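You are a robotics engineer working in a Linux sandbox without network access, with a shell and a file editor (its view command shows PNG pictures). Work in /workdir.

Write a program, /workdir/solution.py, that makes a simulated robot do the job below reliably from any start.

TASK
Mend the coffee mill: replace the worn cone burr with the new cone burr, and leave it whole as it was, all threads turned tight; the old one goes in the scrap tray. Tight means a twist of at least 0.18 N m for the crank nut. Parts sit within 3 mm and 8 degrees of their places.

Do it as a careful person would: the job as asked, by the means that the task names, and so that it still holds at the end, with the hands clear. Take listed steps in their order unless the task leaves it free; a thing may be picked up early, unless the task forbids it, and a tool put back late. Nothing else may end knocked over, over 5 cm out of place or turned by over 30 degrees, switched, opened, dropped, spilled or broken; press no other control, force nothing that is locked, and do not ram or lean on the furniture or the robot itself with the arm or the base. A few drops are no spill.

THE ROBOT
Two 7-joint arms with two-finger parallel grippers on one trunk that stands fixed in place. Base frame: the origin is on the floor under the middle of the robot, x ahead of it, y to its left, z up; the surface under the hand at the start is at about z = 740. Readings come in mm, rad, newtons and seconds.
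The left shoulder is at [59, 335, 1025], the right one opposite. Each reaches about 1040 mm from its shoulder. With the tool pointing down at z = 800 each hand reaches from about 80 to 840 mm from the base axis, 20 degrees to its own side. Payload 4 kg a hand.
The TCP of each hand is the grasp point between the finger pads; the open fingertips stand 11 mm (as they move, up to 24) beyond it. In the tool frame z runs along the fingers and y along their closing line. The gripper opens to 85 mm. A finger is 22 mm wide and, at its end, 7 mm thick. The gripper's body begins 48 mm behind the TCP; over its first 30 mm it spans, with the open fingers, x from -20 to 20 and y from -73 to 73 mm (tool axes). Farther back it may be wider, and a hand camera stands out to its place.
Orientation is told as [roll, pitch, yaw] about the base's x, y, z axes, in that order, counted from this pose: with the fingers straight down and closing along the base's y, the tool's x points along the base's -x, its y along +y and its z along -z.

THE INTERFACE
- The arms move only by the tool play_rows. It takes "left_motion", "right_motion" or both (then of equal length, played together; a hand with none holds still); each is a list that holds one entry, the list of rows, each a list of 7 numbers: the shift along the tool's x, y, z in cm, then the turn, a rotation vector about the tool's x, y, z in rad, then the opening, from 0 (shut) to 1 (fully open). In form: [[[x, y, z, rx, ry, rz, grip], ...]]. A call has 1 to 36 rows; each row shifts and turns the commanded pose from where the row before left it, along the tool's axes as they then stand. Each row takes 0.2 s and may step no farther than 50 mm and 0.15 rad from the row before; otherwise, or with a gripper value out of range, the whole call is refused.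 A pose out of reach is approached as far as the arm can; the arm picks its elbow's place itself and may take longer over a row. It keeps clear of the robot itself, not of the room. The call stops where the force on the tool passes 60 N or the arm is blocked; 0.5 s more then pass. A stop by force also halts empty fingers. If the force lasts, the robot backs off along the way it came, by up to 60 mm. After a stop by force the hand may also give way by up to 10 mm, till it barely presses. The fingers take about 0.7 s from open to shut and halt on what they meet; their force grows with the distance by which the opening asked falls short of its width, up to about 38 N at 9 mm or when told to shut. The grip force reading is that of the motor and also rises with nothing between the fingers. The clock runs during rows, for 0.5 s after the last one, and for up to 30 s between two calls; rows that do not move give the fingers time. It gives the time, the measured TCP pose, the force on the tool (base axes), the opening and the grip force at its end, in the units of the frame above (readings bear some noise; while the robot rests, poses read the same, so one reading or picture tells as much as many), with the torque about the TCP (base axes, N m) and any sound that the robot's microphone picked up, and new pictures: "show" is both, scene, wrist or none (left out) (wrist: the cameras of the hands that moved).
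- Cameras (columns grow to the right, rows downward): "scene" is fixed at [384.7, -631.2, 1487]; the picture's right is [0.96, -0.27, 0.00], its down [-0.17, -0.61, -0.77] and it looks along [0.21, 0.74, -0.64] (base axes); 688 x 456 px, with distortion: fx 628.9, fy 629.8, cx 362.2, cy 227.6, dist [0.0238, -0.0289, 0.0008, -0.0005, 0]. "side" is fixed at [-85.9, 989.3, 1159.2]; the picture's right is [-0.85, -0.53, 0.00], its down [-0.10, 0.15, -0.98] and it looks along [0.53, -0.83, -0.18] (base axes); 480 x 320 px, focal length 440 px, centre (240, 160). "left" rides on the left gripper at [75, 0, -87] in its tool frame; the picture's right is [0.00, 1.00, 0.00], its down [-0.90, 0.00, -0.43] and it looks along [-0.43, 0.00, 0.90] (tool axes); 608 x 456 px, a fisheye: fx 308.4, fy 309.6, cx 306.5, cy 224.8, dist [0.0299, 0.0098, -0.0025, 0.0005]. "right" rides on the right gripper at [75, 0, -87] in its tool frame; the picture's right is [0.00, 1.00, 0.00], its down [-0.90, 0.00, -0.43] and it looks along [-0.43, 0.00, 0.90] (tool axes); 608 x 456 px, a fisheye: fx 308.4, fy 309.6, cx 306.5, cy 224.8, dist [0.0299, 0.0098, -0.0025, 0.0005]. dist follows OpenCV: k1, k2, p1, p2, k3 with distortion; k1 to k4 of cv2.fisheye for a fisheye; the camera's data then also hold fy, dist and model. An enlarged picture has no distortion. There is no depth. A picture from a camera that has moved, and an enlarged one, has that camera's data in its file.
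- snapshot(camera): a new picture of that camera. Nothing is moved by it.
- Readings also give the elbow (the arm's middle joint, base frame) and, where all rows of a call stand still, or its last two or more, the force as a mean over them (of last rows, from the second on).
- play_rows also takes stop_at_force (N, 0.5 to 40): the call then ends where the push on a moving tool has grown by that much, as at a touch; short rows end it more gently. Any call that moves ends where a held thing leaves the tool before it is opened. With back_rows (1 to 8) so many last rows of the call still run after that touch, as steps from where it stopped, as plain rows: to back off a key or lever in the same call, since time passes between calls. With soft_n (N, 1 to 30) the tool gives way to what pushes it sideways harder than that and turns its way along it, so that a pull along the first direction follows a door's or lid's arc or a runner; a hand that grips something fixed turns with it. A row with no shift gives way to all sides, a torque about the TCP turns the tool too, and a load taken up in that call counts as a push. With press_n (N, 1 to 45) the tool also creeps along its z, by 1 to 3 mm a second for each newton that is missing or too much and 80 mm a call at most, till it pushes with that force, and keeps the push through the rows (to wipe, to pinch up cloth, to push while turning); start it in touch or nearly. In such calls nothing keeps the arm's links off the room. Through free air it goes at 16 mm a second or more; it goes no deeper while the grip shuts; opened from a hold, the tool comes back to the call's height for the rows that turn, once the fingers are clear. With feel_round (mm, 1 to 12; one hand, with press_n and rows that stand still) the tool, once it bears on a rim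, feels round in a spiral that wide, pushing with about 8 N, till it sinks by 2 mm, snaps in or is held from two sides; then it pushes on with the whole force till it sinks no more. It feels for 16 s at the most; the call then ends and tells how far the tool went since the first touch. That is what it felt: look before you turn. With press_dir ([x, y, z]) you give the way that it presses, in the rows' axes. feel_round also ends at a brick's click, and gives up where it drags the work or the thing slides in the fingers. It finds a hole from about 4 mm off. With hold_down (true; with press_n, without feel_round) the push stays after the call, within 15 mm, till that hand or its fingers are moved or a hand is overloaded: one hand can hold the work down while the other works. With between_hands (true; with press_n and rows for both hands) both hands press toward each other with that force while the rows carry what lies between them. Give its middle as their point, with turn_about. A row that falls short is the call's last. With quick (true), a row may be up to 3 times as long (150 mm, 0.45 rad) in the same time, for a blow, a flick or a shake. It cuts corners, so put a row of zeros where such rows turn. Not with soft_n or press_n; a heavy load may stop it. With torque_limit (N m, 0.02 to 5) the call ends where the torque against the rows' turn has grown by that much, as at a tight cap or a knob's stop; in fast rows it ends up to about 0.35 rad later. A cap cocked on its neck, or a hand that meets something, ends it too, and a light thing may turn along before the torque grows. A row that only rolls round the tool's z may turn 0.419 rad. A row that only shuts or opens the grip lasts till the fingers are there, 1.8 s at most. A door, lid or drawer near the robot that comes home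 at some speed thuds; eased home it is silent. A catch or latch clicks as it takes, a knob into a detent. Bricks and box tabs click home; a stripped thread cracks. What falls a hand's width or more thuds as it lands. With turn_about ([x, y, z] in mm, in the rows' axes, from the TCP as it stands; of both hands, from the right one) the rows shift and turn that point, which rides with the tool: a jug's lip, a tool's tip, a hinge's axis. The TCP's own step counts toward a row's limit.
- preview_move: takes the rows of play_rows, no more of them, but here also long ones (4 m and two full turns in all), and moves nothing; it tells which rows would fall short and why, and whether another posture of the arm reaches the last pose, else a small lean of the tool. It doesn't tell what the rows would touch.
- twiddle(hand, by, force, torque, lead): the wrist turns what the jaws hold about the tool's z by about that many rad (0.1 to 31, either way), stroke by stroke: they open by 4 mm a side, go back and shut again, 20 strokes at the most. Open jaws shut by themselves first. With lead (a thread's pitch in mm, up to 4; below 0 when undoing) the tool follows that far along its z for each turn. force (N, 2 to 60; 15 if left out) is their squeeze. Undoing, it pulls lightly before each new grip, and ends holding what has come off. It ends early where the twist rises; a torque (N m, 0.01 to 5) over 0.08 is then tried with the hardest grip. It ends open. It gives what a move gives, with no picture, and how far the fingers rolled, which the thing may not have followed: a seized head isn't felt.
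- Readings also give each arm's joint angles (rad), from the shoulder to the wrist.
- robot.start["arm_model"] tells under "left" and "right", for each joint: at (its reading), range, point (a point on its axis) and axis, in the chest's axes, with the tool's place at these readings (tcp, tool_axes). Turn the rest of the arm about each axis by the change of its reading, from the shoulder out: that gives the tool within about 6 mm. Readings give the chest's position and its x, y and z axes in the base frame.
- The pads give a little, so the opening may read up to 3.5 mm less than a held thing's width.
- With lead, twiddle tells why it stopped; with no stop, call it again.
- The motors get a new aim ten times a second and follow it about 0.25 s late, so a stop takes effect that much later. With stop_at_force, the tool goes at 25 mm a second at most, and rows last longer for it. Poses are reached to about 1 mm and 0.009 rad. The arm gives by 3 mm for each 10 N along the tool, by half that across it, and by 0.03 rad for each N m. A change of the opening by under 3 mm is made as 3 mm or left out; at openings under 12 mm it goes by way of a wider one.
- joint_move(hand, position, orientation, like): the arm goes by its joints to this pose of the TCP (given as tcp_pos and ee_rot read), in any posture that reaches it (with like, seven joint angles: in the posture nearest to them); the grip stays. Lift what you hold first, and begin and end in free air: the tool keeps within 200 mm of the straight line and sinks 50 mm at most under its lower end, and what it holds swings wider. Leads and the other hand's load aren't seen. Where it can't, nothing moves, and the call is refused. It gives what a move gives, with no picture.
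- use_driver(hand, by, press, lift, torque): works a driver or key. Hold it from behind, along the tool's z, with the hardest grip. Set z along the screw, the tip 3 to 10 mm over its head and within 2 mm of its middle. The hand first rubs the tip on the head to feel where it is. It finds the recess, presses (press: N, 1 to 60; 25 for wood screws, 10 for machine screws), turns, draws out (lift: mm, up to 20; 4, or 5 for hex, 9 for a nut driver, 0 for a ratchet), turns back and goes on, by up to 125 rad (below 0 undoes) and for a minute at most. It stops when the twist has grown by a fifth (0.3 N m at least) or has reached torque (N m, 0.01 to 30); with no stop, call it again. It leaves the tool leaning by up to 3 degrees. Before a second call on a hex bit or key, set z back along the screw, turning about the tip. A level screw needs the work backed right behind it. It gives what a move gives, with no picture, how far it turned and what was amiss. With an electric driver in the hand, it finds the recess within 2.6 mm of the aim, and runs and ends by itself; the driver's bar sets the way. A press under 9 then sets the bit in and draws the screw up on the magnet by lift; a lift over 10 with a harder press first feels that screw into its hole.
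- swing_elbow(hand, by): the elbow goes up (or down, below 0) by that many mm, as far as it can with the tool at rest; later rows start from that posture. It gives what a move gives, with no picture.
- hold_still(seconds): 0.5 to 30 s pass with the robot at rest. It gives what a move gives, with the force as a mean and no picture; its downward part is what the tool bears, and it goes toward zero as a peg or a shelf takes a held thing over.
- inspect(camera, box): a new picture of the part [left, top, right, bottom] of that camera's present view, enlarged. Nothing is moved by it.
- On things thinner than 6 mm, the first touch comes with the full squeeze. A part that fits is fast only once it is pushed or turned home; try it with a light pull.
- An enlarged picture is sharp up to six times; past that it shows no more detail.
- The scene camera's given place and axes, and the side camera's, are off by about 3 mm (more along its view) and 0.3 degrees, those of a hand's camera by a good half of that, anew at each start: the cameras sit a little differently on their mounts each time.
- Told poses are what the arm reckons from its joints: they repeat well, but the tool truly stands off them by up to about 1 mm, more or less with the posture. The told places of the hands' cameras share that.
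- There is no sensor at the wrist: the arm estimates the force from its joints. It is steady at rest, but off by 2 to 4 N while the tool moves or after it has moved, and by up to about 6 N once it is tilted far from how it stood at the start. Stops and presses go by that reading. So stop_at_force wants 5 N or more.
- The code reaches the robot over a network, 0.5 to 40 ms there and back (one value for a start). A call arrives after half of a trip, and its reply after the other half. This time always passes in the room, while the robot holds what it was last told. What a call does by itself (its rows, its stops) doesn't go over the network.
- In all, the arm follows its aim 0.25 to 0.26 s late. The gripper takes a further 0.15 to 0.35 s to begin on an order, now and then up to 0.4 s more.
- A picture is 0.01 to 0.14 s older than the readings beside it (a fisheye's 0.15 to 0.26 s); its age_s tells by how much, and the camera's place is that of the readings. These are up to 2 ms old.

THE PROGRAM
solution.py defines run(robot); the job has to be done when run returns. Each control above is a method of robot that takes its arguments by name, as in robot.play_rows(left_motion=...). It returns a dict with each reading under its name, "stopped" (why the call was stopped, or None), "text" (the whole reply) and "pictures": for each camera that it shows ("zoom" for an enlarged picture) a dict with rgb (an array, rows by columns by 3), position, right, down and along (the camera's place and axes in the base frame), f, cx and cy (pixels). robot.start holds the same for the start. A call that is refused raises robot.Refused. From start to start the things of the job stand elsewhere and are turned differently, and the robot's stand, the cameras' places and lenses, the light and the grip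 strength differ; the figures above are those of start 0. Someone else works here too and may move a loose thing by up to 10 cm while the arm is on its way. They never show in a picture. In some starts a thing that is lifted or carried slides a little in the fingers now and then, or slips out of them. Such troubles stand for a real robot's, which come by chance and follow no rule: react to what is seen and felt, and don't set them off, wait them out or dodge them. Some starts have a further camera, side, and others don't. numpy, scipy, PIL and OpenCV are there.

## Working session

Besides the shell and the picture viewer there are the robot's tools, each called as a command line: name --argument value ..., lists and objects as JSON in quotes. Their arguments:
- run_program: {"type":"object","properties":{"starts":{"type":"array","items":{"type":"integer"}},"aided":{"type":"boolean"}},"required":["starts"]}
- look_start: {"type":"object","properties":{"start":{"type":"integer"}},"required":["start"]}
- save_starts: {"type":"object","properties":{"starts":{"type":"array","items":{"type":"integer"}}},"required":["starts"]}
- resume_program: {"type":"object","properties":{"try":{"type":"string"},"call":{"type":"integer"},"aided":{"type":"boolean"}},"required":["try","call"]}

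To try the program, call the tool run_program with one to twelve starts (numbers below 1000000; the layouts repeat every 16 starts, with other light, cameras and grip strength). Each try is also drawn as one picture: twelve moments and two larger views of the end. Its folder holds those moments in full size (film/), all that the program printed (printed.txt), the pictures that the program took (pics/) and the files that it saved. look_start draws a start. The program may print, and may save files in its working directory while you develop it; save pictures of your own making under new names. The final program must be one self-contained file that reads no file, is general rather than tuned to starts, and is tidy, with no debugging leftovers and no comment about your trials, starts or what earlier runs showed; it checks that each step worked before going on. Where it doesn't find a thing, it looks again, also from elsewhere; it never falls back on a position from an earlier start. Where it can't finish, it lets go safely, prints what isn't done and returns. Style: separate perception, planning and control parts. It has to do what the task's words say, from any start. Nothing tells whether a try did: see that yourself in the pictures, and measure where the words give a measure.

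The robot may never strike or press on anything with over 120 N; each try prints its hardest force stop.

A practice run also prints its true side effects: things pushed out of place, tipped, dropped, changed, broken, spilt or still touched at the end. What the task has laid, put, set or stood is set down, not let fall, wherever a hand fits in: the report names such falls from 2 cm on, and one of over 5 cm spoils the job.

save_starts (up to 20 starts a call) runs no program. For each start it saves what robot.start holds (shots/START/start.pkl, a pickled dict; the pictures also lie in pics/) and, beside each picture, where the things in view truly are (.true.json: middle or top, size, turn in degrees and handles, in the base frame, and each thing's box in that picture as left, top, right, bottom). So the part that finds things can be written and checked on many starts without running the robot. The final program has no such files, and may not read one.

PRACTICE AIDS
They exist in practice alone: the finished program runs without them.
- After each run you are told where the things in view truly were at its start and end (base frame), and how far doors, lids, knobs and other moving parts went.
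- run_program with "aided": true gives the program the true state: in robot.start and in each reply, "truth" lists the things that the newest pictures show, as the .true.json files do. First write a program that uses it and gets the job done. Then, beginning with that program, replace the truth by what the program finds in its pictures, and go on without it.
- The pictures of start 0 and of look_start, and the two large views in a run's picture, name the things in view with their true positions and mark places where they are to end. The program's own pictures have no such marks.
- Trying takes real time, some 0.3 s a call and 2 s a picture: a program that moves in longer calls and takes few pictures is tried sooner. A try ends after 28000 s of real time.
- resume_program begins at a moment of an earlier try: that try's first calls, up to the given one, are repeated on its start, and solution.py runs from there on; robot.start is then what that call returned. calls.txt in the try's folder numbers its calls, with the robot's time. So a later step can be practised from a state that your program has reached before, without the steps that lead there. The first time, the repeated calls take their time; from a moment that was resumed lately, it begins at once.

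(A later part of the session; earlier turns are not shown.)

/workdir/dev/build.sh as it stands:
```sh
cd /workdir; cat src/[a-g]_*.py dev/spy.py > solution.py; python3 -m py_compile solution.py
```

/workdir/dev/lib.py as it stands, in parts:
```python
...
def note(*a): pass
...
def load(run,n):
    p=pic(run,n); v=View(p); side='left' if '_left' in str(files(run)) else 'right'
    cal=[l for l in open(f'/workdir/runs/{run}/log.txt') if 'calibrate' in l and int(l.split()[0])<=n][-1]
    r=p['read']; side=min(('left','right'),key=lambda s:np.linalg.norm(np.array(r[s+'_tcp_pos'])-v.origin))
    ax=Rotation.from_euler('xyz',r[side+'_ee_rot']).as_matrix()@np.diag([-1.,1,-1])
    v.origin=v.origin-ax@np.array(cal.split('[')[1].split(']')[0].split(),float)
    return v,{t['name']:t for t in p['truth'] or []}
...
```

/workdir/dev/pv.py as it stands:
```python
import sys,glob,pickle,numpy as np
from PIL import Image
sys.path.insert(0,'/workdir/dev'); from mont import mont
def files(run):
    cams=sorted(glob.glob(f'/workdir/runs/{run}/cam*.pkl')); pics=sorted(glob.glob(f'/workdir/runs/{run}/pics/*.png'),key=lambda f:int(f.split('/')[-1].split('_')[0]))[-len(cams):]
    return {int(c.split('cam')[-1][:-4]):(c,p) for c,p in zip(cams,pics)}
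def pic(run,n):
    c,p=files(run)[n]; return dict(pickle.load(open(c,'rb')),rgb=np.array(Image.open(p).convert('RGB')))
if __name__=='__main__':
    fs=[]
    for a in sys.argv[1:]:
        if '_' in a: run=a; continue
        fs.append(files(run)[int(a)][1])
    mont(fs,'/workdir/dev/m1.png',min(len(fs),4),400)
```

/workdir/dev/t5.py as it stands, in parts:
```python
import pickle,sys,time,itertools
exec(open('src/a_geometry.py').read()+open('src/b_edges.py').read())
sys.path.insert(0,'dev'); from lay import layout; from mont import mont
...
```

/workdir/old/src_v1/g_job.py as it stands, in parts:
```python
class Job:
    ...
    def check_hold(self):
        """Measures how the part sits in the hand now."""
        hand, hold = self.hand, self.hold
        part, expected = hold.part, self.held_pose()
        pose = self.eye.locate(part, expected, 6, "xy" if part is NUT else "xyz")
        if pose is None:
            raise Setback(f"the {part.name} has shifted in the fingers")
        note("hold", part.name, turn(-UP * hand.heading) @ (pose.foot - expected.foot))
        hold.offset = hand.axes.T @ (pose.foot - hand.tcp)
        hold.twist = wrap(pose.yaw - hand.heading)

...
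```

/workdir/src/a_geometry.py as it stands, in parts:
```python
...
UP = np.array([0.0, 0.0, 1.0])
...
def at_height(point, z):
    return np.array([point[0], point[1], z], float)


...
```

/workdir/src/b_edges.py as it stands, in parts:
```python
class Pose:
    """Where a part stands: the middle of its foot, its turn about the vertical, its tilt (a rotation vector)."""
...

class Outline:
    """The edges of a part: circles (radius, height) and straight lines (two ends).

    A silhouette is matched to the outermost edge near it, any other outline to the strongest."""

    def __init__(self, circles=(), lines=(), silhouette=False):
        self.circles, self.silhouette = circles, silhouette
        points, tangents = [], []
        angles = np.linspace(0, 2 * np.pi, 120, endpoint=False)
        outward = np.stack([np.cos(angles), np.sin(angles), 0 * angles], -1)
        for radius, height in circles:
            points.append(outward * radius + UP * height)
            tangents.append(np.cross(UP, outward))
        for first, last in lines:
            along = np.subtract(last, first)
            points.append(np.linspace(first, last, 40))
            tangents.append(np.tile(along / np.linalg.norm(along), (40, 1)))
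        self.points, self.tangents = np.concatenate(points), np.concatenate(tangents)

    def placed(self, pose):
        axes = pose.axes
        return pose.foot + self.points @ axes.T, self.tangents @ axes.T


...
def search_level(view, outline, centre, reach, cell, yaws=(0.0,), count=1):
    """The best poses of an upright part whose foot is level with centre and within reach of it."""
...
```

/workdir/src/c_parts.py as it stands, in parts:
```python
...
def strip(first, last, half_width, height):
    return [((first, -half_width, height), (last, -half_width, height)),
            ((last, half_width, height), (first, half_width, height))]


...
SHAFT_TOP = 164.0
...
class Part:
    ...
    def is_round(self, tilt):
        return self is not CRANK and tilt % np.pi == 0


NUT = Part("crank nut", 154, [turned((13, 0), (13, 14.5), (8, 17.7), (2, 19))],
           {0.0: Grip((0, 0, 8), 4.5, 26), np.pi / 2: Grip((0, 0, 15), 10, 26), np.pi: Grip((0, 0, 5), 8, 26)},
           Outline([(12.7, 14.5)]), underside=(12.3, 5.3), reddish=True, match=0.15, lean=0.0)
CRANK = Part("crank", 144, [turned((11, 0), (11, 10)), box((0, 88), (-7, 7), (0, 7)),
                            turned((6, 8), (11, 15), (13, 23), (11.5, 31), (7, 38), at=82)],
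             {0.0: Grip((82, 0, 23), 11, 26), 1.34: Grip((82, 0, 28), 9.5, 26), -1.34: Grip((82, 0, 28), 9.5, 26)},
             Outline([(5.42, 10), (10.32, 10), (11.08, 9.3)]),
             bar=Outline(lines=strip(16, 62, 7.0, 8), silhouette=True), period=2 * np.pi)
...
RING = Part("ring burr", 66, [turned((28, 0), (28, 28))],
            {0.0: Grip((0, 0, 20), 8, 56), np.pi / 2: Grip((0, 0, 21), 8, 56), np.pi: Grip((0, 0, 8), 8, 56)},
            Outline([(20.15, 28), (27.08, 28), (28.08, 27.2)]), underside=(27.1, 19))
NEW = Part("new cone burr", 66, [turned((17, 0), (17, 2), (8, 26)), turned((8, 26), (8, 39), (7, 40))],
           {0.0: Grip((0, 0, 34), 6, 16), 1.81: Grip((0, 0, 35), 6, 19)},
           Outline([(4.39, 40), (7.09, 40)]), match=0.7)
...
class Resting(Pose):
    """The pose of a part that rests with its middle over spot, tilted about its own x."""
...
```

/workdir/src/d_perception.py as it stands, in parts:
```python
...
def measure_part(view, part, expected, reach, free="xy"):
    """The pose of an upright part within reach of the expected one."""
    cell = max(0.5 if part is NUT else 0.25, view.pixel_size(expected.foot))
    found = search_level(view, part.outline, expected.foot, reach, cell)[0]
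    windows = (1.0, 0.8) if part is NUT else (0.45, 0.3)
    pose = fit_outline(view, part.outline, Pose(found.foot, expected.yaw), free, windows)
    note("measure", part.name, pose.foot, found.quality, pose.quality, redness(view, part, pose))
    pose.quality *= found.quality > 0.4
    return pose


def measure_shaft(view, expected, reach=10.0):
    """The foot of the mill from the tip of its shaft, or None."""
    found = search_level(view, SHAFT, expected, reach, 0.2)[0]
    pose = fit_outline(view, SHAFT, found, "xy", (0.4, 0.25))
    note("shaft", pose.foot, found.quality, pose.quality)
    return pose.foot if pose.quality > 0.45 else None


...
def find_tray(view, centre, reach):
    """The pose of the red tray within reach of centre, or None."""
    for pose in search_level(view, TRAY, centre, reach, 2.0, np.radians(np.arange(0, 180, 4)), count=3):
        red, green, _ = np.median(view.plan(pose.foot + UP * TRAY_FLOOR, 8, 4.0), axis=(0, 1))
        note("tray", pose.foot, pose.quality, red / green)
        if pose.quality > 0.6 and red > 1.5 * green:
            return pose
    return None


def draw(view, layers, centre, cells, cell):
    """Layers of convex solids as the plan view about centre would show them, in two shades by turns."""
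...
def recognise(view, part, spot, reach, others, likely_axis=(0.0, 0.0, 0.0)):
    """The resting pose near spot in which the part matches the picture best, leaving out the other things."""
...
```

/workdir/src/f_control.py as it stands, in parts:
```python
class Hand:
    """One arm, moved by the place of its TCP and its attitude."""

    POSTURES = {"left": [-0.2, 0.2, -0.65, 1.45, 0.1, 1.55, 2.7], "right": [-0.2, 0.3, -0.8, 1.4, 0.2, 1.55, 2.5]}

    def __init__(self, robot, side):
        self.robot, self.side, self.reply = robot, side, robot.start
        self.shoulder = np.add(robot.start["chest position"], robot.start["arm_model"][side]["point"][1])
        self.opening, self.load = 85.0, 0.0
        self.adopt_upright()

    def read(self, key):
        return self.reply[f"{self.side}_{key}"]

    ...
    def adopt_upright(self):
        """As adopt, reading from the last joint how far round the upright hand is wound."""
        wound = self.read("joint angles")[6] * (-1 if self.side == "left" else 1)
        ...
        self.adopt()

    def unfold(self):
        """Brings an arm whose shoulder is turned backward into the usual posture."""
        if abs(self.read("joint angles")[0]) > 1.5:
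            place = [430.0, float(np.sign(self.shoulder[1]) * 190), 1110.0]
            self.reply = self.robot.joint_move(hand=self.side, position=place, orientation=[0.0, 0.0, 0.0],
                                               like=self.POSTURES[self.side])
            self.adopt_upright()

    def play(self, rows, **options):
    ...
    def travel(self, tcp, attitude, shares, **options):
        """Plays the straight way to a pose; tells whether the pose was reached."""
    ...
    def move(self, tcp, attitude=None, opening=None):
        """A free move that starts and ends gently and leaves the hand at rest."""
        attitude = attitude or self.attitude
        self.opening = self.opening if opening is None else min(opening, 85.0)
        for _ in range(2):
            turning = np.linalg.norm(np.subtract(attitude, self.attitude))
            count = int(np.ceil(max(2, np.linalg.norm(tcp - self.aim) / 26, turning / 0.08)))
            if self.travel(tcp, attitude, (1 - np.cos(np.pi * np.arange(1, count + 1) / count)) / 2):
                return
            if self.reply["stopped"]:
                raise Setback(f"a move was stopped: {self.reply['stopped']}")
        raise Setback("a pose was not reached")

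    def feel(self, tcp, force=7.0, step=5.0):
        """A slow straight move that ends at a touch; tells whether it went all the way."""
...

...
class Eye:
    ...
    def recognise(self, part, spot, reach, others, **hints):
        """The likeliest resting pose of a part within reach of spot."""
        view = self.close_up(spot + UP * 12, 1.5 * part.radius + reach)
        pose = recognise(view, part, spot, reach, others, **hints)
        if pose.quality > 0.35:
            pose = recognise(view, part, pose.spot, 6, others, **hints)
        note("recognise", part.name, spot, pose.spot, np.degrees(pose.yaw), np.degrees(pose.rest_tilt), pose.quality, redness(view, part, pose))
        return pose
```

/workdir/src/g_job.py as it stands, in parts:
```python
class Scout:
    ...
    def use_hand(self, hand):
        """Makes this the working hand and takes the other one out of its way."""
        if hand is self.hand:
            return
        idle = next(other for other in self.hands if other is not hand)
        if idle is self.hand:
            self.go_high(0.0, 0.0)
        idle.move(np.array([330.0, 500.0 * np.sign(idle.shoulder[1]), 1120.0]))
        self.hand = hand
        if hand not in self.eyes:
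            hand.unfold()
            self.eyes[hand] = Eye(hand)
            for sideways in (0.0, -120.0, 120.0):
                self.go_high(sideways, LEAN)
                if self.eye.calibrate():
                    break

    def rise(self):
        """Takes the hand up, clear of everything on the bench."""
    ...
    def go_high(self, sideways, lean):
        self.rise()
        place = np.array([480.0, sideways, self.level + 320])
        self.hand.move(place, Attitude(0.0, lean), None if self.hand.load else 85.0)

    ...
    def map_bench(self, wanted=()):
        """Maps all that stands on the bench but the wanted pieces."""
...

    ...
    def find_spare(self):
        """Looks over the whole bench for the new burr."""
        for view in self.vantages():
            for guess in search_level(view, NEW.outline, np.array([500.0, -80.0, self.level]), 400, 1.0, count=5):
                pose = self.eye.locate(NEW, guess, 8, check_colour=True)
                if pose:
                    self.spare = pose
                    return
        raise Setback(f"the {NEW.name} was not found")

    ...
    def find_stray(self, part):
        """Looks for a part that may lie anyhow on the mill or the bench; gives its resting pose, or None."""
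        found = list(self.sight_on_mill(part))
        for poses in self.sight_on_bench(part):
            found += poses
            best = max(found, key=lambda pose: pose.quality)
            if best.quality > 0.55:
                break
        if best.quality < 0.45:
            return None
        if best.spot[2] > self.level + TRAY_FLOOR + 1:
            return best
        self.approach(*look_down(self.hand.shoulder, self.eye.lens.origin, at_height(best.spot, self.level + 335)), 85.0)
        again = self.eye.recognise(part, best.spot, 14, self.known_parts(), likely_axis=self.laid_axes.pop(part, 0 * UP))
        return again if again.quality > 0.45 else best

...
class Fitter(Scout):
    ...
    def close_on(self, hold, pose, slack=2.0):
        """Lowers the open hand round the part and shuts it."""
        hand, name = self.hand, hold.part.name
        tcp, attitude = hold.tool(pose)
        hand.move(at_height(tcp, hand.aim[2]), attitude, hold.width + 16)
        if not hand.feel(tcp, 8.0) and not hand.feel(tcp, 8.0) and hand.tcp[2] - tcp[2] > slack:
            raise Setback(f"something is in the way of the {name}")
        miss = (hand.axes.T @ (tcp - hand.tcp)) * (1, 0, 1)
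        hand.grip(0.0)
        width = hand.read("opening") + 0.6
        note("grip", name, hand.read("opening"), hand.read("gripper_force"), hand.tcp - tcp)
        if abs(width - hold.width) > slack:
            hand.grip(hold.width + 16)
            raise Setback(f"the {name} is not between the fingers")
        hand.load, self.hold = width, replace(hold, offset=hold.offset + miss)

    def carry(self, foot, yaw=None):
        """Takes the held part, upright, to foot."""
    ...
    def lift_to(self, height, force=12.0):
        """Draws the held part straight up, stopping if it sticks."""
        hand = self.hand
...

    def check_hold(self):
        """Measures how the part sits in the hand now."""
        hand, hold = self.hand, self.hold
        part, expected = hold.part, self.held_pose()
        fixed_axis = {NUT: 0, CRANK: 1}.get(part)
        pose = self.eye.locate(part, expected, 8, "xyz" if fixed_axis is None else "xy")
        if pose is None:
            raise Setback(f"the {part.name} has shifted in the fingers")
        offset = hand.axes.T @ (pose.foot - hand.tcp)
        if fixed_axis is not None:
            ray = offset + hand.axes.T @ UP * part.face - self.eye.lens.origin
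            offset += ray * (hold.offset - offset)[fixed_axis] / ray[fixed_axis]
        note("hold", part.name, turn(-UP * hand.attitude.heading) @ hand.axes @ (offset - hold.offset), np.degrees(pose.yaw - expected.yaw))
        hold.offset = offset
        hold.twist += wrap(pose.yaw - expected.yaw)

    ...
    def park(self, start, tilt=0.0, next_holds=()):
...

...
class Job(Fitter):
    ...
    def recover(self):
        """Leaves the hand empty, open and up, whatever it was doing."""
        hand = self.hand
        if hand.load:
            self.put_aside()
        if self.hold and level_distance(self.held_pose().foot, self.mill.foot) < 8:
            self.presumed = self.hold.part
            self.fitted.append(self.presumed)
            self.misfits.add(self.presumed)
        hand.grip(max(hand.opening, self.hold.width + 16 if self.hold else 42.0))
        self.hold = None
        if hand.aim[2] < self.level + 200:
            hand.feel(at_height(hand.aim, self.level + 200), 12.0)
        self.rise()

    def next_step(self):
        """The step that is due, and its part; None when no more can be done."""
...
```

```bash
cd /workdir; cp -r src old/src_031; python3 - <<'E'
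import re
def sub(f,a,b):
    s=open(f).read(); assert s.count(a)==1,(f,a,s.count(a)); open(f,'w').write(s.replace(a,b))
sub('src/c_parts.py','underside=(27.1, 19))','underside=(27.08, 19.5))')
sub('src/d_perception.py','''    found = search_level(view, part.outline, expected.foot, reach, cell)[0]
    windows''','''    sight = expected.foot + UP * part.face - view.origin
    feet = [expected.foot + sight * stretch for stretch in (np.linspace(-0.06, 0.06, 5) if "z" in free else [0.0])]
    found = max((search_level(view, part.outline, foot, reach, cell)[0] for foot in feet), key=quality_of)
    windows''')
sub('src/d_perception.py','''def measure_shaft(''','''def is_ring_upturned(view, foot):
    """The two faces of the ring burr differ only in the width of their mouths."""
    faces = [Outline([(mouth, RING.face), (27.08, RING.face)]) for mouth in (20.15, 19.5)]
    top, underside = (search_level(view, face, foot, 4, 0.2)[0].quality for face in faces)
    note("faces", "ring burr", top, underside)
    return underside > top


def measure_shaft(''')
sub('src/b_edges.py','''class Outline:''','''def quality_of(pose):
    return pose.quality


class Outline:''')
sub('src/g_job.py','best = max(found, key=lambda pose: pose.quality)','best = max(found, key=quality_of)')
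sub('src/f_control.py','''            return None
        if part.bar:''','''            return None
        if part is RING and is_ring_upturned(view, pose.foot):
            return None
        if part.bar:''')
sub('src/f_control.py','''            pose = recognise(view, part, pose.spot, 6, others, **hints)
''','''            pose = recognise(view, part, pose.spot, 6, others, **hints)
        if part is RING and part.is_round(pose.rest_tilt):
            pose = Resting(part, pose.spot, 0.0, np.pi * is_ring_upturned(view, pose.spot), pose.quality)
''')
sub('src/f_control.py','''    POSTURES = {"left": [-0.2, 0.2, -0.65, 1.45, 0.1, 1.55, 2.7], "right": [-0.2, 0.3, -0.8, 1.4, 0.2, 1.55, 2.5]}
''','''    PLAIN_POSTURE = [0.35, 0.45, 0.0, 1.3, 0.0, 1.4, -0.35]
''')
sub('src/f_control.py','''        """Brings an arm whose shoulder is turned backward into the usual posture."""
        if abs(self.read("joint angles")[0]) > 1.5:
            place = [430.0, float(np.sign(self.shoulder[1]) * 190), 1110.0]
            self.reply = self.robot.joint_move(hand=self.side, position=place, orientation=[0.0, 0.0, 0.0],
                                               like=self.POSTURES[self.side])
            self.adopt_upright()
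''','''        """Brings an arm whose shoulder is wound far round into the plain posture."""
        if abs(self.read("joint angles")[0]) > 1.5:
            self.travel(self.aim + UP * 60, self.attitude, np.linspace(0.2, 1, 5))
            place = [480.0, float(np.sign(self.shoulder[1]) * 180), 1080.0]
            self.reply = self.robot.joint_move(hand=self.side, position=place, orientation=[0.0, 0.0, np.pi],
                                               like=self.PLAIN_POSTURE)
            self.adopt_upright()
            note("unfolded", self.read("joint angles"), list(self.attitude))
''')
sub('src/g_job.py','''[330.0, 500.0 * np.sign(idle.shoulder[1]), 1120.0]''','''[420.0, 520.0 * np.sign(idle.shoulder[1]), 1120.0]''')
sub('src/g_job.py','''            hand.unfold()
''','')
sub('src/g_job.py','''        self.rise()
        place = np.array([480.0, sideways''','''        self.rise()
        self.hand.unfold()
        place = np.array([480.0, sideways''')
sub('src/g_job.py','''        self.hand = hand
        if hand not in self.eyes:''','''        self.hand = hand
        hand.unfold()
        if hand not in self.eyes:''')
sub('src/g_job.py','self.spare = pose\n','self.spare = self.loose[NEW] = pose\n')
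sub('src/g_job.py','likely_axis=self.laid_axes.pop(part, 0 * UP)','likely_axis=self.laid_axes.get(part, 0 * UP)')
sub('src/g_job.py','''        hand.load, self.hold = width, replace(hold, offset=hold.offset + miss)
''','''        hand.load, self.hold = width, replace(hold, offset=hold.offset + miss)
        self.laid_axes.pop(hold.part, None)
''')
sub('src/g_job.py','''"xyz" if fixed_axis is None else "xy")''','''"xy" if part is NUT else "xyz")''')
sub('src/g_job.py','''        for _ in range(2):
            try:
                self.lift_to(SHAFT_TOP + 10)
                self.map_bench()
                return self.park(self.mill.foot, tilt)
            except Setback:
                if not hand.load:
                    return
''','''        for again in range(3):
            try:
                self.lift_to(SHAFT_TOP + 10)
                if again:
                    self.map_bench()
                return self.park(self.mill.foot, tilt)
            except Setback:
                if not hand.load:
                    return
''')
sub('src/g_job.py','''            hand.feel(at_height(hand.aim, self.level + 200), 12.0)
        self.rise()
''','''            hand.feel(at_height(hand.aim, self.level + 200), 12.0)
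        hand.unfold()
        self.rise()
''')
E
cat > dev/t2.py <<'E'
from lib import *
import lib
lib.note=lambda *a: print('   ',*[np.round(x,2) if not isinstance(x,str) else x for x in a])
for run,n in [('030_start0',k) for k in (36,37,40,113,114,117)]:
    v,T=load(run,n); t=T['ring burr']
    print(n,t.get('tilt'),is_ring_upturned(v,np.array([*t['centre'][:2],739.2])))
v,T=load('031_start1',260); print(T['mill crank'])
p=measure_part(v,CRANK,Pose([658,-11,928.1]),8,'xyz')
E
cd dev; python3 t2.py
```

```text
    faces ring burr 0.93 0.86
36 0 False
    faces ring burr 0.94 0.88
37 0 False
    faces ring burr 0.97 0.71
40 0 False
    faces ring burr 0.62 0.91
113 180 True
    faces ring burr 0.63 0.9
114 180 True
    faces ring burr 0.66 0.99
117 180 True
{'name': 'mill crank', 'centre': [628.0, -37.0, 945.0], 'size': [106.0, 26.0, 38.0], 'yaw': -140.0, 'tilt': 3, 'foot_top_z': [923.0, 966.0]}
    measure crank [660.74 -10.2  922.85] 0.69 0.68 1.21
```

```bash
cd /workdir; sh dev/build.sh; cat > dev/ev.py <<'E'
import sys,glob,re
for run in sorted(glob.glob(f'/workdir/runs/{sys.argv[1]}_start*'),key=lambda r:int(r.split('start')[-1])):
    L=open(run+'/log.txt').read().split('\n'); print('==',run.split('/')[-1],L[-2][:14],open(run+'/printed.txt').read().strip().split('\n')[-1][:100])
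    n=0
    for l in L:
        w=l.split()
        if len(w)<3: continue
        k=w[2]; show=k in('setback','text','short','blocked','shift') or 'retrieve' in l
        if k=='seated' and abs(float(w[4]))>4.5: show=True
        if k=='hold':
            v=[float(x) for x in re.search(r'\[(.*?)\]',l).group(1).split()]; a=float(l.split(']')[1].split()[0])
            show=max(map(abs,v))>2.5 or abs(a)>3
        if show:
            n+=1
            if n<int(sys.argv[2]) if len(sys.argv)>2 else 14: print('  ',re.sub(r'(\d\d)\.\d+',r'\1',l).replace(' burr','').replace(' hand out of reach, approached as far as the arm can','').replace('; the commanded pose is now the measured one','')[:150])
E
```

```text
(no output)
```

run_program --starts '[1,5,9,15,8,10]' --aided true

```text
start 1: the program ran to its end; ended at 1049 s after 357 calls; force stops 0; side effects: none; picture: runs/032_start1/film.png
truly, at the start (base frame, mm): coffee mill middle [678.0, -29.0, 822.0], turned -145.0 degrees; cone burr middle [514.0, -56.0, 760.0], turned 49.0 degrees; ring burr middle [678.0, -29.0, 820.0], turned -145.0 degrees; mill hopper middle [678.0, -29.0, 855.0], turned -145.0 degrees; mill crank middle [644.0, -54.0, 903.0], turned -145.0 degrees; crank nut middle [678.0, -29.0, 903.0], turned -145.0 degrees; worn cone burr middle [678.0, -29.0, 826.0], turned -145.0 degrees; scrap tray top [516.0, 54.0, 744.0], turned -90.0 degrees; valve needle middle [611.0, 231.0, 798.0], turned -90.0 degrees; upper post middle [611.0, 278.0, 811.0], turned -90.0 degrees; tower shelf middle [421.0, 324.0, 760.0], turned -90.0 degrees; dome nut middle [341.0, 284.0, 749.0], turned -90.0 degrees; upper post middle [611.0, 324.0, 811.0], turned -90.0 degrees; tower shelf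 middle [511.0, 324.0, 760.0], turned -90.0 degrees; shelf rest middle [466.0, 324.0, 747.0], turned -90.0 degrees; scrap tray middle [516.0, 54.0, 750.0], turned -90.0 degrees
truly, at the end (base frame, mm): coffee mill middle [678.0, -29.0, 822.0], turned -145.0 degrees; cone burr middle [679.0, -29.0, 826.0], turned 47.0 degrees; ring burr middle [678.0, -29.0, 820.0], turned -148.0 degrees; mill hopper middle [679.0, -29.0, 855.0], turned -144.0 degrees; mill crank middle [643.0, -51.0, 903.0], turned -149.0 degrees; crank nut middle [678.0, -29.0, 903.0], turned -164.0 degrees; worn cone burr middle [517.0, 55.0, 764.0], turned -119.0 degrees; scrap tray top [516.0, 54.0, 744.0], turned -90.0 degrees; scrap tray middle [516.0, 54.0, 750.0], turned -90.0 degrees; valve needle middle [611.0, 231.0, 798.0], turned -90.0 degrees; lower post middle [611.0, 416.0, 818.0], turned -90.0 degrees; tower base middle [536.0, 584.0, 761.0], turned -90.0 degrees; piston seal middle [531.0, -221.0, 744.0], turned -90.0 degrees; lower post middle [611.0, 370.0, 818.0], turned -90.0 degrees; upper post middle [611.0, 278.0, 811.0], turned -90.0 degrees; tower shelf middle [421.0, 324.0, 760.0], turned -90.0 degrees
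The mill is mended.

start 5: the program ran to its end; ended at 1759 s after 959 calls; force stops 0; side effects: none; picture: runs/032_start5/film.png
truly, at the start (base frame, mm): coffee mill middle [669.0, 15.0, 822.0], turned -52.0 degrees; cone burr middle [520.0, -127.0, 760.0], turned 49.0 degrees; ring burr middle [669.0, 15.0, 820.0], turned -52.0 degrees; mill hopper middle [669.0, 15.0, 855.0], turned -52.0 degrees; mill crank middle [695.0, -18.0, 903.0], turned -52.0 degrees; crank nut middle [669.0, 15.0, 903.0], turned -52.0 degrees; worn cone burr middle [669.0, 15.0, 826.0], turned -52.0 degrees; scrap tray top [496.0, -8.0, 744.0], turned 1.0 degrees; valve needle middle [611.0, 231.0, 798.0], turned -90.0 degrees; upper post middle [611.0, 278.0, 811.0], turned -90.0 degrees; upper post middle [611.0, 324.0, 811.0], turned -90.0 degrees; lower post middle [611.0, 370.0, 818.0], turned -90.0 degrees; tower shelf middle [511.0, 324.0, 760.0], turned -90.0 degrees; tower shelf middle [421.0, 324.0, 760.0], turned -90.0 degrees; shelf rest middle [466.0, 324.0, 747.0], turned -90.0 degrees; lower post middle [611.0, 416.0, 818.0], turned -90.0 degrees
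truly, at the end (base frame, mm): coffee mill middle [669.0, 15.0, 822.0], turned -52.0 degrees; cone burr middle [520.0, -127.0, 760.0], turned 49.0 degrees; ring burr middle [669.0, 15.0, 820.0], turned -52.0 degrees; mill hopper middle [669.0, 15.0, 855.0], turned -52.0 degrees; mill crank middle [696.0, -19.0, 898.0], turned -52.0 degrees; crank nut middle [423.0, -123.0, 749.0], turned -70.0 degrees; worn cone burr middle [669.0, 15.0, 826.0], turned -52.0 degrees; scrap tray top [496.0, -8.0, 744.0], turned 1.0 degrees; scrap tray middle [496.0, -8.0, 750.0], turned 1.0 degrees; valve needle middle [611.0, 231.0, 798.0], turned -90.0 degrees; piston seal middle [531.0, -221.0, 744.0], turned -90.0 degrees; spare group head middle [606.0, -486.0, 819.0], turned -90.0 degrees; upper post middle [611.0, 278.0, 811.0], turned -90.0 degrees; spacer ring middle [621.0, -221.0, 744.0], turned -90.0 degrees; piston middle [716.0, -221.0, 804.0], turned -90.0 degrees; upper post middle [611.0, 324.0, 811.0], turned -90.0 degrees
Not done: the new cone burr is not fitted properly; the crank nut is not fitted properly; the worn cone burr is not in the scrap tray

start 9: the program ran to its end; ended at 946 s after 288 calls; force stops 0; side effects: none; picture: runs/032_start9/film.png
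truly, at the start (base frame, mm): coffee mill middle [686.0, 19.0, 822.0], turned -91.0 degrees; cone burr middle [481.0, 177.0, 760.0], turned 88.0 degrees; ring burr middle [686.0, 19.0, 820.0], turned -91.0 degrees; mill hopper middle [686.0, 19.0, 855.0], turned -91.0 degrees; mill crank middle [685.0, -23.0, 903.0], turned -91.0 degrees; crank nut middle [686.0, 19.0, 903.0], turned -91.0 degrees; worn cone burr middle [686.0, 19.0, 826.0], turned -91.0 degrees; scrap tray top [554.0, 90.0, 744.0], turned 95.0 degrees; scrap tray middle [554.0, 90.0, 750.0], turned 95.0 degrees; piston seal middle [531.0, -206.0, 744.0], turned -90.0 degrees; valve needle middle [611.0, 331.0, 798.0], turned -90.0 degrees; piston seal middle [531.0, -121.0, 744.0], turned -90.0 degrees; upper post middle [611.0, 378.0, 811.0], turned -90.0 degrees; piston collar middle [621.0, -206.0, 748.0], turned -90.0 degrees; spacer ring middle [621.0, -121.0, 744.0], turned -90.0 degrees; dome nut middle [341.0, 384.0, 749.0], turned -90.0 degrees
truly, at the end (base frame, mm): coffee mill middle [686.0, 19.0, 822.0], turned -91.0 degrees; cone burr middle [685.0, 19.0, 826.0], turned 43.0 degrees; ring burr middle [686.0, 19.0, 820.0], turned -86.0 degrees; mill hopper middle [685.0, 19.0, 855.0], turned -90.0 degrees; mill crank middle [682.0, -22.0, 903.0], turned -95.0 degrees; crank nut middle [686.0, 19.0, 903.0], turned 63.0 degrees; worn cone burr middle [557.0, 89.0, 764.0], turned -92.0 degrees; scrap tray top [554.0, 90.0, 744.0], turned 95.0 degrees; scrap tray middle [554.0, 90.0, 750.0], turned 95.0 degrees; piston seal middle [531.0, -121.0, 744.0], turned -90.0 degrees; spacer ring middle [621.0, -121.0, 744.0], turned -90.0 degrees; piston seal middle [531.0, -206.0,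 744.0], turned -90.0 degrees; piston middle [716.0, -121.0, 804.0], turned -90.0 degrees; piston collar middle [621.0, -206.0, 748.0], turned -90.0 degrees; spare group head middle [606.0, -386.0, 819.0], turned -90.0 degrees; cylinder liner middle [716.0, -211.0, 772.0], turned -90.0 degrees
The mill is mended.

start 15: the program ran to its end; ended at 1013 s after 322 calls; force stops 0; side effects: none; picture: runs/032_start15/film.png
truly, at the start (base frame, mm): coffee mill middle [665.0, -97.0, 822.0], turned -85.0 degrees; cone burr middle [585.0, 74.0, 760.0], turned -50.0 degrees; ring burr middle [665.0, -97.0, 820.0], turned -85.0 degrees; mill hopper middle [665.0, -97.0, 855.0], turned -85.0 degrees; mill crank middle [668.0, -139.0, 903.0], turned -85.0 degrees; crank nut middle [665.0, -97.0, 903.0], turned -85.0 degrees; worn cone burr middle [665.0, -97.0, 826.0], turned -85.0 degrees; scrap tray top [470.0, -23.0, 744.0], turned -96.0 degrees; piston seal middle [531.0, -221.0, 744.0], turned -90.0 degrees; piston seal middle [531.0, -306.0, 744.0], turned -90.0 degrees; dome nut middle [341.0, 284.0, 749.0], turned -90.0 degrees; valve needle middle [611.0, 231.0, 798.0], turned -90.0 degrees
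truly, at the end (base frame, mm): coffee mill middle [665.0, -97.0, 822.0], turned -85.0 degrees; cone burr middle [665.0, -97.0, 826.0], turned -67.0 degrees; ring burr middle [665.0, -97.0, 820.0], turned -82.0 degrees; mill hopper middle [665.0, -97.0, 855.0], turned -85.0 degrees; mill crank middle [667.0, -139.0, 903.0], turned -88.0 degrees; crank nut middle [665.0, -97.0, 903.0], turned -113.0 degrees; worn cone burr middle [471.0, -23.0, 764.0], turned -74.0 degrees; scrap tray top [470.0, -23.0, 744.0], turned -96.0 degrees; scrap tray middle [470.0, -23.0, 750.0], turned -96.0 degrees; valve needle middle [611.0, 231.0, 798.0], turned -90.0 degrees; lower post middle [611.0, 416.0, 818.0], turned -90.0 degrees; tower base middle [536.0, 584.0, 761.0], turned -90.0 degrees; piston seal middle [531.0, -221.0, 744.0], turned -90.0 degrees; lower post middle [611.0, 370.0, 818.0], turned -90.0 degrees; upper post middle [611.0, 278.0, 811.0], turned -90.0 degrees; tower shelf middle [421.0, 324.0, 760.0], turned -90.0 degrees
The mill is mended.

start 8: the program ran to its end; ended at 978 s after 286 calls; force stops 0; side effects: none; picture: runs/032_start8/film.png
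truly, at the start (base frame, mm): coffee mill middle [652.0, 83.0, 822.0], turned -94.0 degrees; cone burr middle [446.0, -40.0, 760.0], turned -13.0 degrees; ring burr middle [652.0, 83.0, 820.0], turned -94.0 degrees; mill hopper middle [652.0, 83.0, 855.0], turned -94.0 degrees; mill crank middle [648.0, 41.0, 903.0], turned -94.0 degrees; crank nut middle [652.0, 83.0, 903.0], turned -94.0 degrees; worn cone burr middle [652.0, 83.0, 826.0], turned -94.0 degrees; scrap tray top [516.0, 104.0, 744.0], turned -90.0 degrees; valve needle middle [611.0, 281.0, 798.0], turned -90.0 degrees; piston seal middle [531.0, -171.0, 744.0], turned -90.0 degrees; upper post middle [611.0, 328.0, 811.0], turned -90.0 degrees; tower shelf middle [421.0, 374.0, 760.0], turned -90.0 degrees; dome nut middle [341.0, 334.0, 749.0], turned -90.0 degrees; scrap tray middle [516.0, 104.0, 750.0], turned -90.0 degrees; piston seal middle [531.0, -256.0, 744.0], turned -90.0 degrees; tower shelf middle [511.0, 374.0, 760.0], turned -90.0 degrees
truly, at the end (base frame, mm): coffee mill middle [652.0, 83.0, 822.0], turned -94.0 degrees; cone burr middle [651.0, 83.0, 826.0], turned -3.0 degrees; ring burr middle [652.0, 82.0, 820.0], turned -92.0 degrees; mill hopper middle [652.0, 83.0, 855.0], turned -98.0 degrees; mill crank middle [646.0, 42.0, 903.0], turned -98.0 degrees; crank nut middle [652.0, 83.0, 903.0], turned -132.0 degrees; worn cone burr middle [518.0, 104.0, 764.0], turned -96.0 degrees; scrap tray top [516.0, 104.0, 744.0], turned -90.0 degrees; scrap tray middle [516.0, 104.0, 750.0], turned -90.0 degrees; piston seal middle [531.0, -171.0, 744.0], turned -90.0 degrees; spacer ring middle [621.0, -171.0, 744.0], turned -90.0 degrees; valve needle middle [611.0, 281.0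, 798.0], turned -90.0 degrees; spare group head middle [606.0, -436.0, 819.0], turned -90.0 degrees; piston middle [716.0, -171.0, 804.0], turned -90.0 degrees; piston seal middle [531.0, -256.0, 744.0], turned -90.0 degrees; piston collar middle [621.0, -256.0, 748.0], turned -90.0 degrees
The mill is mended.

start 10: the program ran to its end; ended at 927 s after 284 calls; force stops 0; side effects: none; picture: runs/032_start10/film.png
truly, at the start (base frame, mm): coffee mill middle [656.0, 94.0, 822.0], turned -81.0 degrees; cone burr middle [473.0, -7.0, 760.0], turned -89.0 degrees; ring burr middle [656.0, 94.0, 820.0], turned -81.0 degrees; mill hopper middle [656.0, 94.0, 855.0], turned -81.0 degrees; mill crank middle [663.0, 52.0, 903.0], turned -81.0 degrees; crank nut middle [656.0, 94.0, 903.0], turned -81.0 degrees; worn cone burr middle [656.0, 94.0, 826.0], turned -81.0 degrees; scrap tray top [516.0, 104.0, 744.0], turned -90.0 degrees; valve needle middle [611.0, 281.0, 798.0], turned -90.0 degrees; upper post middle [611.0, 328.0, 811.0], turned -90.0 degrees; upper post middle [611.0, 374.0, 811.0], turned -90.0 degrees; lower post middle [611.0, 420.0, 818.0], turned -90.0 degrees; tower shelf middle [421.0, 374.0, 760.0], turned -90.0 degrees; piston seal middle [531.0, -171.0, 744.0], turned -90.0 degrees; tower shelf middle [511.0, 374.0, 760.0], turned -90.0 degrees; shelf rest middle [466.0, 374.0, 747.0], turned -90.0 degrees
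truly, at the end (base frame, mm): coffee mill middle [656.0, 94.0, 822.0], turned -81.0 degrees; cone burr middle [656.0, 94.0, 826.0], turned -72.0 degrees; ring burr middle [657.0, 94.0, 820.0], turned -81.0 degrees; mill hopper middle [657.0, 93.0, 855.0], turned -82.0 degrees; mill crank middle [660.0, 52.0, 903.0], turned -85.0 degrees; crank nut middle [656.0, 94.0, 903.0], turned -101.0 degrees; worn cone burr middle [518.0, 102.0, 764.0], turned -93.0 degrees; scrap tray top [516.0, 104.0, 744.0], turned -90.0 degrees; scrap tray middle [516.0, 104.0, 750.0], turned -90.0 degrees; piston seal middle [531.0, -171.0, 744.0], turned -90.0 degrees; spacer ring middle [621.0, -171.0, 744.0], turned -90.0 degrees; valve needle middle [611.0, 281.0, 798.0], turned -90.0 degrees; spare group head middle [606.0, -436.0, 819.0], turned -90.0 degrees; piston middle [716.0, -171.0, 804.0], turned -90.0 degrees; piston seal middle [531.0, -256.0, 744.0], turned -90.0 degrees; piston collar middle [621.0, -256.0, 748.0], turned -90.0 degrees
The mill is mended.
```

```bash
cd /workdir; python3 dev/ev.py 032 9; grep -h "seated crank" runs/032*/log.txt | cut -c1-80; awk '$1>=70 && $1<=112' runs/032_start5/log.txt | cut -c1-170
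```

```text
== 032_start1 357 1048s end  The mill is mended.
   94 390s hold crank [1.60 0.01 -3.73] -2.01  <T 645 -53 z912 y-145 t1>
   245 667s blocked [613 -80 920] [0.60 0.10 4.16]  [-0.80 -1.30 3.50] 
   246 668s blocked [613 -80 920] [0.60 0.10 4.16]  [-1.30 -1.50 4.00] 
   247 668s setback crank the crank has shifted in the fingers  <T 648 -57 z887 y-137 t11>
   271 711s setback crank the crank is not between the fingers  <T 541 -99 z740 y-100 t0>
   277 724s STEP crank retrieve  <T 480 -143 z740 y-120 t0>
== 032_start5 959 1759s end  Not done: the new cone burr is not fitted properly; the crank nut is not fitted properly; the worn c
   81 361s short [717 -59 960] [-16 21 0.13] left: row 3 (row 3: joint 4 at its end (1 is at the shoulder); short by 14 mm and 0.017 rad) [0.80 1.30 0.82
   82 362s short [717 -59 960] [-16 21 0.43] left: row 1 (row 1: joint 4 at its end (1 is at the shoulder); short by 13 mm and 0.017 rad) [0.80 1.30 0.82
   82 362s setback crank a pose was not reached  <T 696 -19 z871 y-52 t9>
   96 385s short [718 -59 960] [-16 21 0.15] left: row 3 (row 3: joint 4 at its end (1 is at the shoulder); short by 14 mm and 0.017 rad) [0.81 1.30 0.99
   97 386s short [718 -59 960] [-16 21 0.25] left: row 1 (row 1: joint 4 at its end (1 is at the shoulder); short by 13 mm and 0.017 rad) [0.81 1.30 0.99
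   97 386s setback crank a pose was not reached  <T 696 -19 z871 y-52 t9>
   111 409s short [718 -59 960] [-16 22 0.03] left: row 3 (row 3: joint 4 at its end (1 is at the shoulder); short by 15 mm and 0.035 rad) [0.81 1.30 1.0
   112 410s short [718 -59 960] [-17 21 0.03] left: row 1 (row 1: joint 4 at its end (1 is at the shoulder); short by 13 mm and 0.017 rad) [0.81 1.30 1.0
== 032_start8 286 978s end  The mill is mended.
== 032_start9 288 946s end  The mill is mended.
   89 398s hold crank [-0.27 0.02 -3.13] 0.27  <T 686 -21 z913 y-91 t1>
== 032_start10 284 927s end  The mill is mended.
== 032_start15 322 1013s end  The mill is mended.
   203 606s setback ring the ring did not go down to its seat  <T 617 -115 z916 y-82 t0>
355 1044s seated crank -3.83  <T 643 -51 z884 y-149 t0>
282 922s seated crank -3.34  <T 660 52 z884 y-85 t0>
320 1009s seated crank -2.85  <T 667 -139 z884 y-88 t0>
284 974s seated crank -3.06  <T 646 42 z884 y-98 t0>
286 942s seated crank -3.87  <T 682 -22 z884 y-95 t0>
71 344s measure crank nut [422.91 -124.41 740.15] 0.89 0.40 1.41  <T 423 -123 z740 y-70 t0>
71 344s STEP crank take_off  <T 696 -19 z871 y-52 t9>
77 354s mill [669.33 14.31 740.29] 37.84 0.90 0.79  <T 669 15 z740 y-52 t0>
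80 359s shaft [669.56 14.66 740.15] 0.97 1.00  <T 669 15 z740 y-52 t0>
80 359s turn crank 306.69 0.92 0.64  <T 696 -19 z871 y-52 t9>
81 361s short [717.86 -59.78 960.67] [-16.16 21.38 0.13] left hand out of reach, approached as far as the arm can: row 3 (row 3: joint 4 at its end (1 is at the shoulder)
82 362s short [717.86 -59.78 960.67] [-16.26 21.18 0.43] left hand out of reach, approached as far as the arm can: row 1 (row 1: joint 4 at its end (1 is at the shoulder)
82 362s setback crank a pose was not reached  <T 696 -19 z871 y-52 t9>
87 370s mill [669.23 14.35 739.99] 37.80 0.90 0.80  <T 669 15 z740 y-52 t0>
87 370s STEP crank take_off  <T 696 -19 z871 y-52 t9>
92 378s mill [669.44 14.29 739.98] 37.81 0.90 0.79  <T 669 15 z740 y-52 t0>
95 383s shaft [669.35 14.52 740.15] 0.96 1.00  <T 669 15 z740 y-52 t0>
95 383s turn crank 307.12 0.88 0.66  <T 696 -19 z871 y-52 t9>
96 385s short [718.21 -59.56 960.85] [-16.51 21.46 0.15] left hand out of reach, approached as far as the arm can: row 3 (row 3: joint 4 at its end (1 is at the shoulder)
97 386s short [718.21 -59.56 960.85] [-16.61 21.46 0.25] left hand out of reach, approached as far as the arm can: row 1 (row 1: joint 4 at its end (1 is at the shoulder)
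97 386s setback crank a pose was not reached  <T 696 -19 z871 y-52 t9>
102 394s mill [669.53 14.53 740.00] 37.78 0.90 0.81  <T 669 15 z740 y-52 t0>
102 394s STEP crank take_off  <T 696 -19 z871 y-52 t9>
107 402s mill [669.66 14.55 739.78] 37.82 0.90 0.79  <T 669 15 z740 y-52 t0>
110 408s shaft [669.39 14.81 740.15] 0.95 1.00  <T 669 15 z740 y-52 t0>
110 408s turn crank 307.33 0.89 0.60  <T 696 -19 z871 y-52 t9>
111 409s short [718.53 -59.08 960.67] [-16.93 22.48 0.03] left hand out of reach, approached as far as the arm can: row 3 (row 3: joint 4 at its end (1 is at the shoulder
112 410s short [718.53 -59.08 960.67] [-17.53 21.48 0.03] left hand out of reach, approached as far as the arm can: row 1 (row 1: joint 4 at its end (1 is at the shoulder
112 410s setback crank a pose was not reached  <T 696 -19 z871 y-52 t9>
```

```bash
cd /workdir; cat > dev/tr.py <<'E'
import sys,glob,pickle,numpy as np
run,name=sys.argv[1],sys.argv[2]; lo,hi=int(sys.argv[3]),int(sys.argv[4]); last=None; out=[]
for f in sorted(glob.glob(f'/workdir/runs/{run}/cam*.pkl')):
    n=int(f.split('cam')[-1][:-4])
    if lo<=n<=hi:
        for t in pickle.load(open(f,'rb'))['truth'] or []:
            if t['name']==name and 'centre' in t:
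                s=f"({t['centre'][0]:.0f},{t['centre'][1]:.0f},z{t['foot_top_z'][0]:.0f} y{t['yaw']:.0f} t{t.get('tilt')})"
                if s!=last: out.append(f'{n}{s}')
                last=s
print(run,' '.join(out))
E
for s in 8 9 10; do python3 dev/tr.py 032_start$s 'mill crank' 225 999; done; awk '$1>=232 && $1<=249' runs/032_start1/log.txt | cut -c1-140;  awk '$1>=190 && $1<=204' runs/032_start15/log.txt | cut -c1-140; grep -h "lowered crank [-0-9]" runs/032_start{8,9,10,15}/log.txt | cut -c1-70
```

```text
032_start8 225(422,-149,z740 y-147 t0) 235(626,40,z927 y-87 t0) 241(654,41,z883 y-87 t0) 248(651,39,z872 y-90 t8) 284(646,42,z884 y-98 t0)
032_start9 226(434,-17,z740 y-135 t0) 233(662,-27,z928 y-85 t0) 235(662,-26,z928 y-85 t0) 239(690,-23,z884 y-85 t0) 246(686,-25,z871 y-90 t9) 286(682,-22,z884 y-95 t0)
032_start10 226(397,-101,z740 y-147 t0) 233(643,46,z927 y-73 t0) 235(642,46,z927 y-73 t0) 239(667,53,z884 y-75 t0) 246(666,51,z873 y-77 t8) 282(660,52,z884 y-85 t0)
232 644s turn crank 336.16 0.53 0.34  <T 375 -5 z740 y-24 t0>
235 650s grip crank 25.60 34.50 [-0.19 -0.65 0.15]  <T 375 -5 z740 y-24 t0>
238 659s shaft [679.11 -30.03 739.42] 0.81 0.65  <T 678 -29 z740 y-145 t0>
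239 659s measure crank [660.56 -9.09 926.65] 0.72 0.73 1.16  <T 629 -37 z927 y-138 t0>
240 659s turn crank 222.35 0.53 0.39  <T 629 -37 z927 y-138 t0>
240 659s hold crank [-0.46 0.00 0.27] 0.34  <T 629 -37 z927 y-138 t0>
243 664s lowered crank 8.76 [-1.40 -0.60 -1.90]  <T 629 -37 z927 y-138 t0>
244 666s lowered crank 5.56 [-1.80 -0.10 -0.60]  <T 629 -37 z927 y-138 t0>
245 667s blocked [613.70 -80.60 920.14] [0.60 0.10 4.16]  [-0.80 -1.30 3.50] 
245 667s lowered crank 3.66 [-0.80 -1.30 3.50]  <T 629 -37 z927 y-138 t0>
246 668s blocked [613.70 -80.60 920.14] [0.60 0.10 4.16]  [-1.30 -1.50 4.00] 
246 668s lowered crank 3.66 [-1.30 -1.50 4.00]  <T 629 -37 z927 y-138 t0>
247 668s measure crank [689.30 -18.89 879.21] 0.36 0.30 1.14  <T 648 -57 z887 y-137 t11>
247 668s setback crank the crank has shifted in the fingers  <T 648 -57 z887 y-137 t11>
248 670s parking crank [542.00 -100.00 739.42] -0.20 -0.00 303.39  <T 648 -57 z887 y-137 t11>
190 580s measure ring burr [506.39 92.28 739.22] 0.90 0.88 1.09  <T 506 92 z740 y-60 t0>
190 580s faces ring burr 0.96 0.53  <T 506 92 z740 y-60 t0>
193 586s grip ring burr 55.20 38.90 [0.02 -0.29 0.12]  <T 506 92 z740 y-60 t0>
196 592s shaft [664.96 -96.82 739.22] 0.82 0.78  <T 665 -97 z740 y-85 t0>
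197 592s measure ring burr [617.34 -115.13 915.05] 0.93 0.94 1.10  <T 617 -115 z916 y-82 t0>
197 592s faces ring burr 0.98 0.56  <T 617 -115 z916 y-82 t0>
197 592s hold ring burr [0.08 -0.09 0.02] 0.00  <T 617 -115 z916 y-82 t0>
202 604s lowered ring burr 3.62 [-0.60 1.00 -2.10]  <T 617 -115 z916 y-82 t0>
203 606s lowered ring burr 3.42 [-0.40 1.00 -1.40]  <T 617 -115 z916 y-82 t0>
203 606s setback ring burr the ring burr did not go down to its seat  <T 617 -115 z916 y-82 t0>
204 611s parking ring burr [602.00 56.00 739.22] 0.40 -0.00 160.76  <T 617 -115 z916 y-82 t0>
95 439s lowered crank -2.21 [0.40 -0.20 0.80]  <T 649 42 z914 y-94 t0>
240 703s lowered crank 0.49 [1.20 -0.50 1.70]  <T 626 40 z927 y-87 t0>
92 408s lowered crank -2.75 [-1.10 -0.20 2.20]  <T 686 -21 z913 y-91 t
238 666s lowered crank 0.12 [0.60 0.70 1.00]  <T 662 -26 z928 y-85 t0>
93 392s lowered crank -1.53 [1.60 1.00 2.40]  <T 663 53 z913 y-81 t1>
238 648s lowered crank 0.72 [2.90 0.40 -1.80]  <T 642 46 z927 y-73 t0>
98 412s lowered crank -1.28 [-0.60 2.30 1.30]  <T 668 -138 z914 y-85 t
274 739s lowered crank 0.45 [-0.60 0.70 3.10]  <T 647 -144 z929 y-78 t
```

```bash
cd /workdir; python3 dev/pv.py 032_start1 238 247 032_start8 241; python3 - <<'E'
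import pickle
for r,n in(('032_start1',247),('032_start1',240),('032_start8',241)):
    print([t for t in pickle.load(open(f'/workdir/runs/{r}/cam{n}.pkl','rb'))['truth'] if t['name']=='mill crank'])
E
```

```text
[{'name': 'mill crank', 'centre': [648.0, -57.0, 916.0], 'size': [106.0, 26.0, 38.0], 'yaw': -137.0, 'tilt': 11, 'foot_top_z': [887.0, 945.0]}]
[{'name': 'mill crank', 'centre': [629.0, -37.0, 946.0], 'size': [106.0, 26.0, 38.0], 'yaw': -138.0, 'tilt': 0, 'foot_top_z': [927.0, 965.0]}]
[{'name': 'mill crank', 'centre': [654.0, 41.0, 903.0], 'size': [106.0, 26.0, 38.0], 'yaw': -87.0, 'tilt': 0, 'foot_top_z': [883.0, 922.0]}]
```

View /workdir/dev/m1.png

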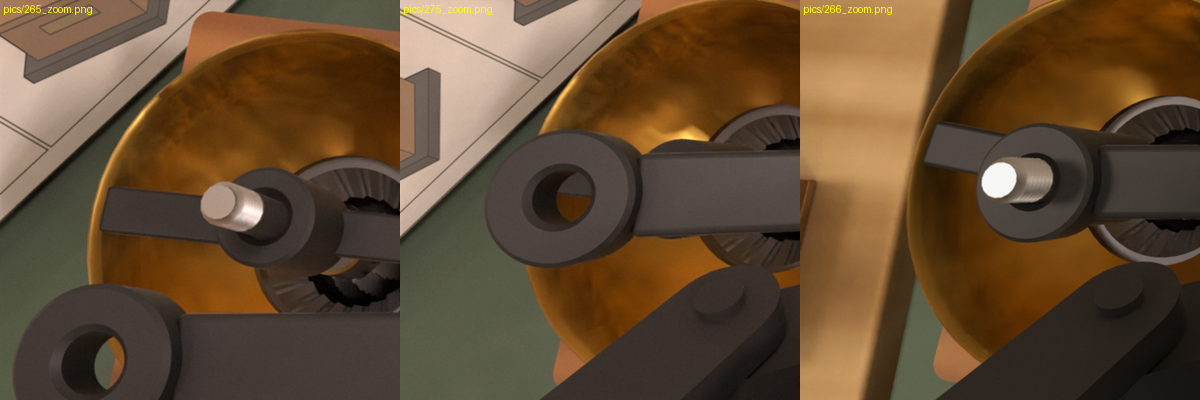

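```bash
cd /workdir; for p in "ring burr" "hopper" "new cone burr" "crank nut" "worn cone burr"; do echo "$p:"; for r in runs/03[12]_start{1,6,8,9,10,15}; do [ -f $r/log.txt ] && awk -v p="$p" '/STEP/{st=$0; printf "%s", (n?" | ":""); n=0} index($0,"lowered " p " "){ g=$0; sub(".*lowered " p " ","",g); split(g,a," "); sub("]","",a[4]); printf "%s%s(%s)", (n?",":(st ~ /put_on/ ? "M:":"b:")), a[1],a[4]; n++}' $r/log.txt; done; echo; done | cut -c1-420; sed -n '202,204p' runs/032_start15/calls.txt
```

```text
ring burr:
b:0.15(-2.10) | M:-0.14(-2.60) | b:0.18(-0.30) | M:0.19(-2.50) | b:-0.01(0.10) | M:4.89(-2.10),-0.01(-0.40) | b:-0.08(-3.00) | M:-0.10(-1.50) | b:-0.25(-0.80) | M:-0.18(-1.50) | b:0.06(-0.80) | M:0.50(-3.10) | b:0.19(-1.80) | M:3.62(-2.10),3.42(-1.40),-0.28(-0.40) | M:-0.02(-0.30) | 
hopper:
b:-0.32(-1.80) | M:32.04(-2.30),-0.26(-1.30) | b:0.43(-0.50) | M:-0.07(0.10) | b:1.20(1.30) | M:42.46(-1.30),0.86(0.30) | b:-0.10(1.20) | M:0.52(0.20) | b:0.12(0.60) | M:0.28(0.90) | b:0.35(1.20) | M:32.98(-2.60),0.58(0.30) | b:0.24(1.50) | M:40.97(-0.30),-0.03(0.70) | 
new cone burr:
M:-0.34(0.70) | M:0.38(0.50) | M:0.02(1.00) | M:63.05(-0.70),0.15(1.60) | M:-0.02(1.60) | M:0.25(-0.80) | M:0.19(1.90) | 
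crank nut:
b:-0.99(0.10) | b:-0.22(1.40) | M:0.95(-0.10)b:0.17(0.90) | M:0.77(0.60)b:0.01(0.30) | M:0.43(2.30)b:0.63(0.80) | M:0.90(1.00)b:0.78(0.70) | M:0.64(0.00)b:0.12(2.80) | M:0.89(2.30)
worn cone burr:
b:-0.67(-1.00) | b:-0.14(-0.60) | b:-0.03(2.00) | b:-0.06(1.00) | b:-0.17(0.40) | b:-0.34(-0.60) | b:-0.11(1.50) | 
202 604.3 s play_rows
203 605.5 s play_rows
204 610.6 s play_rows
```

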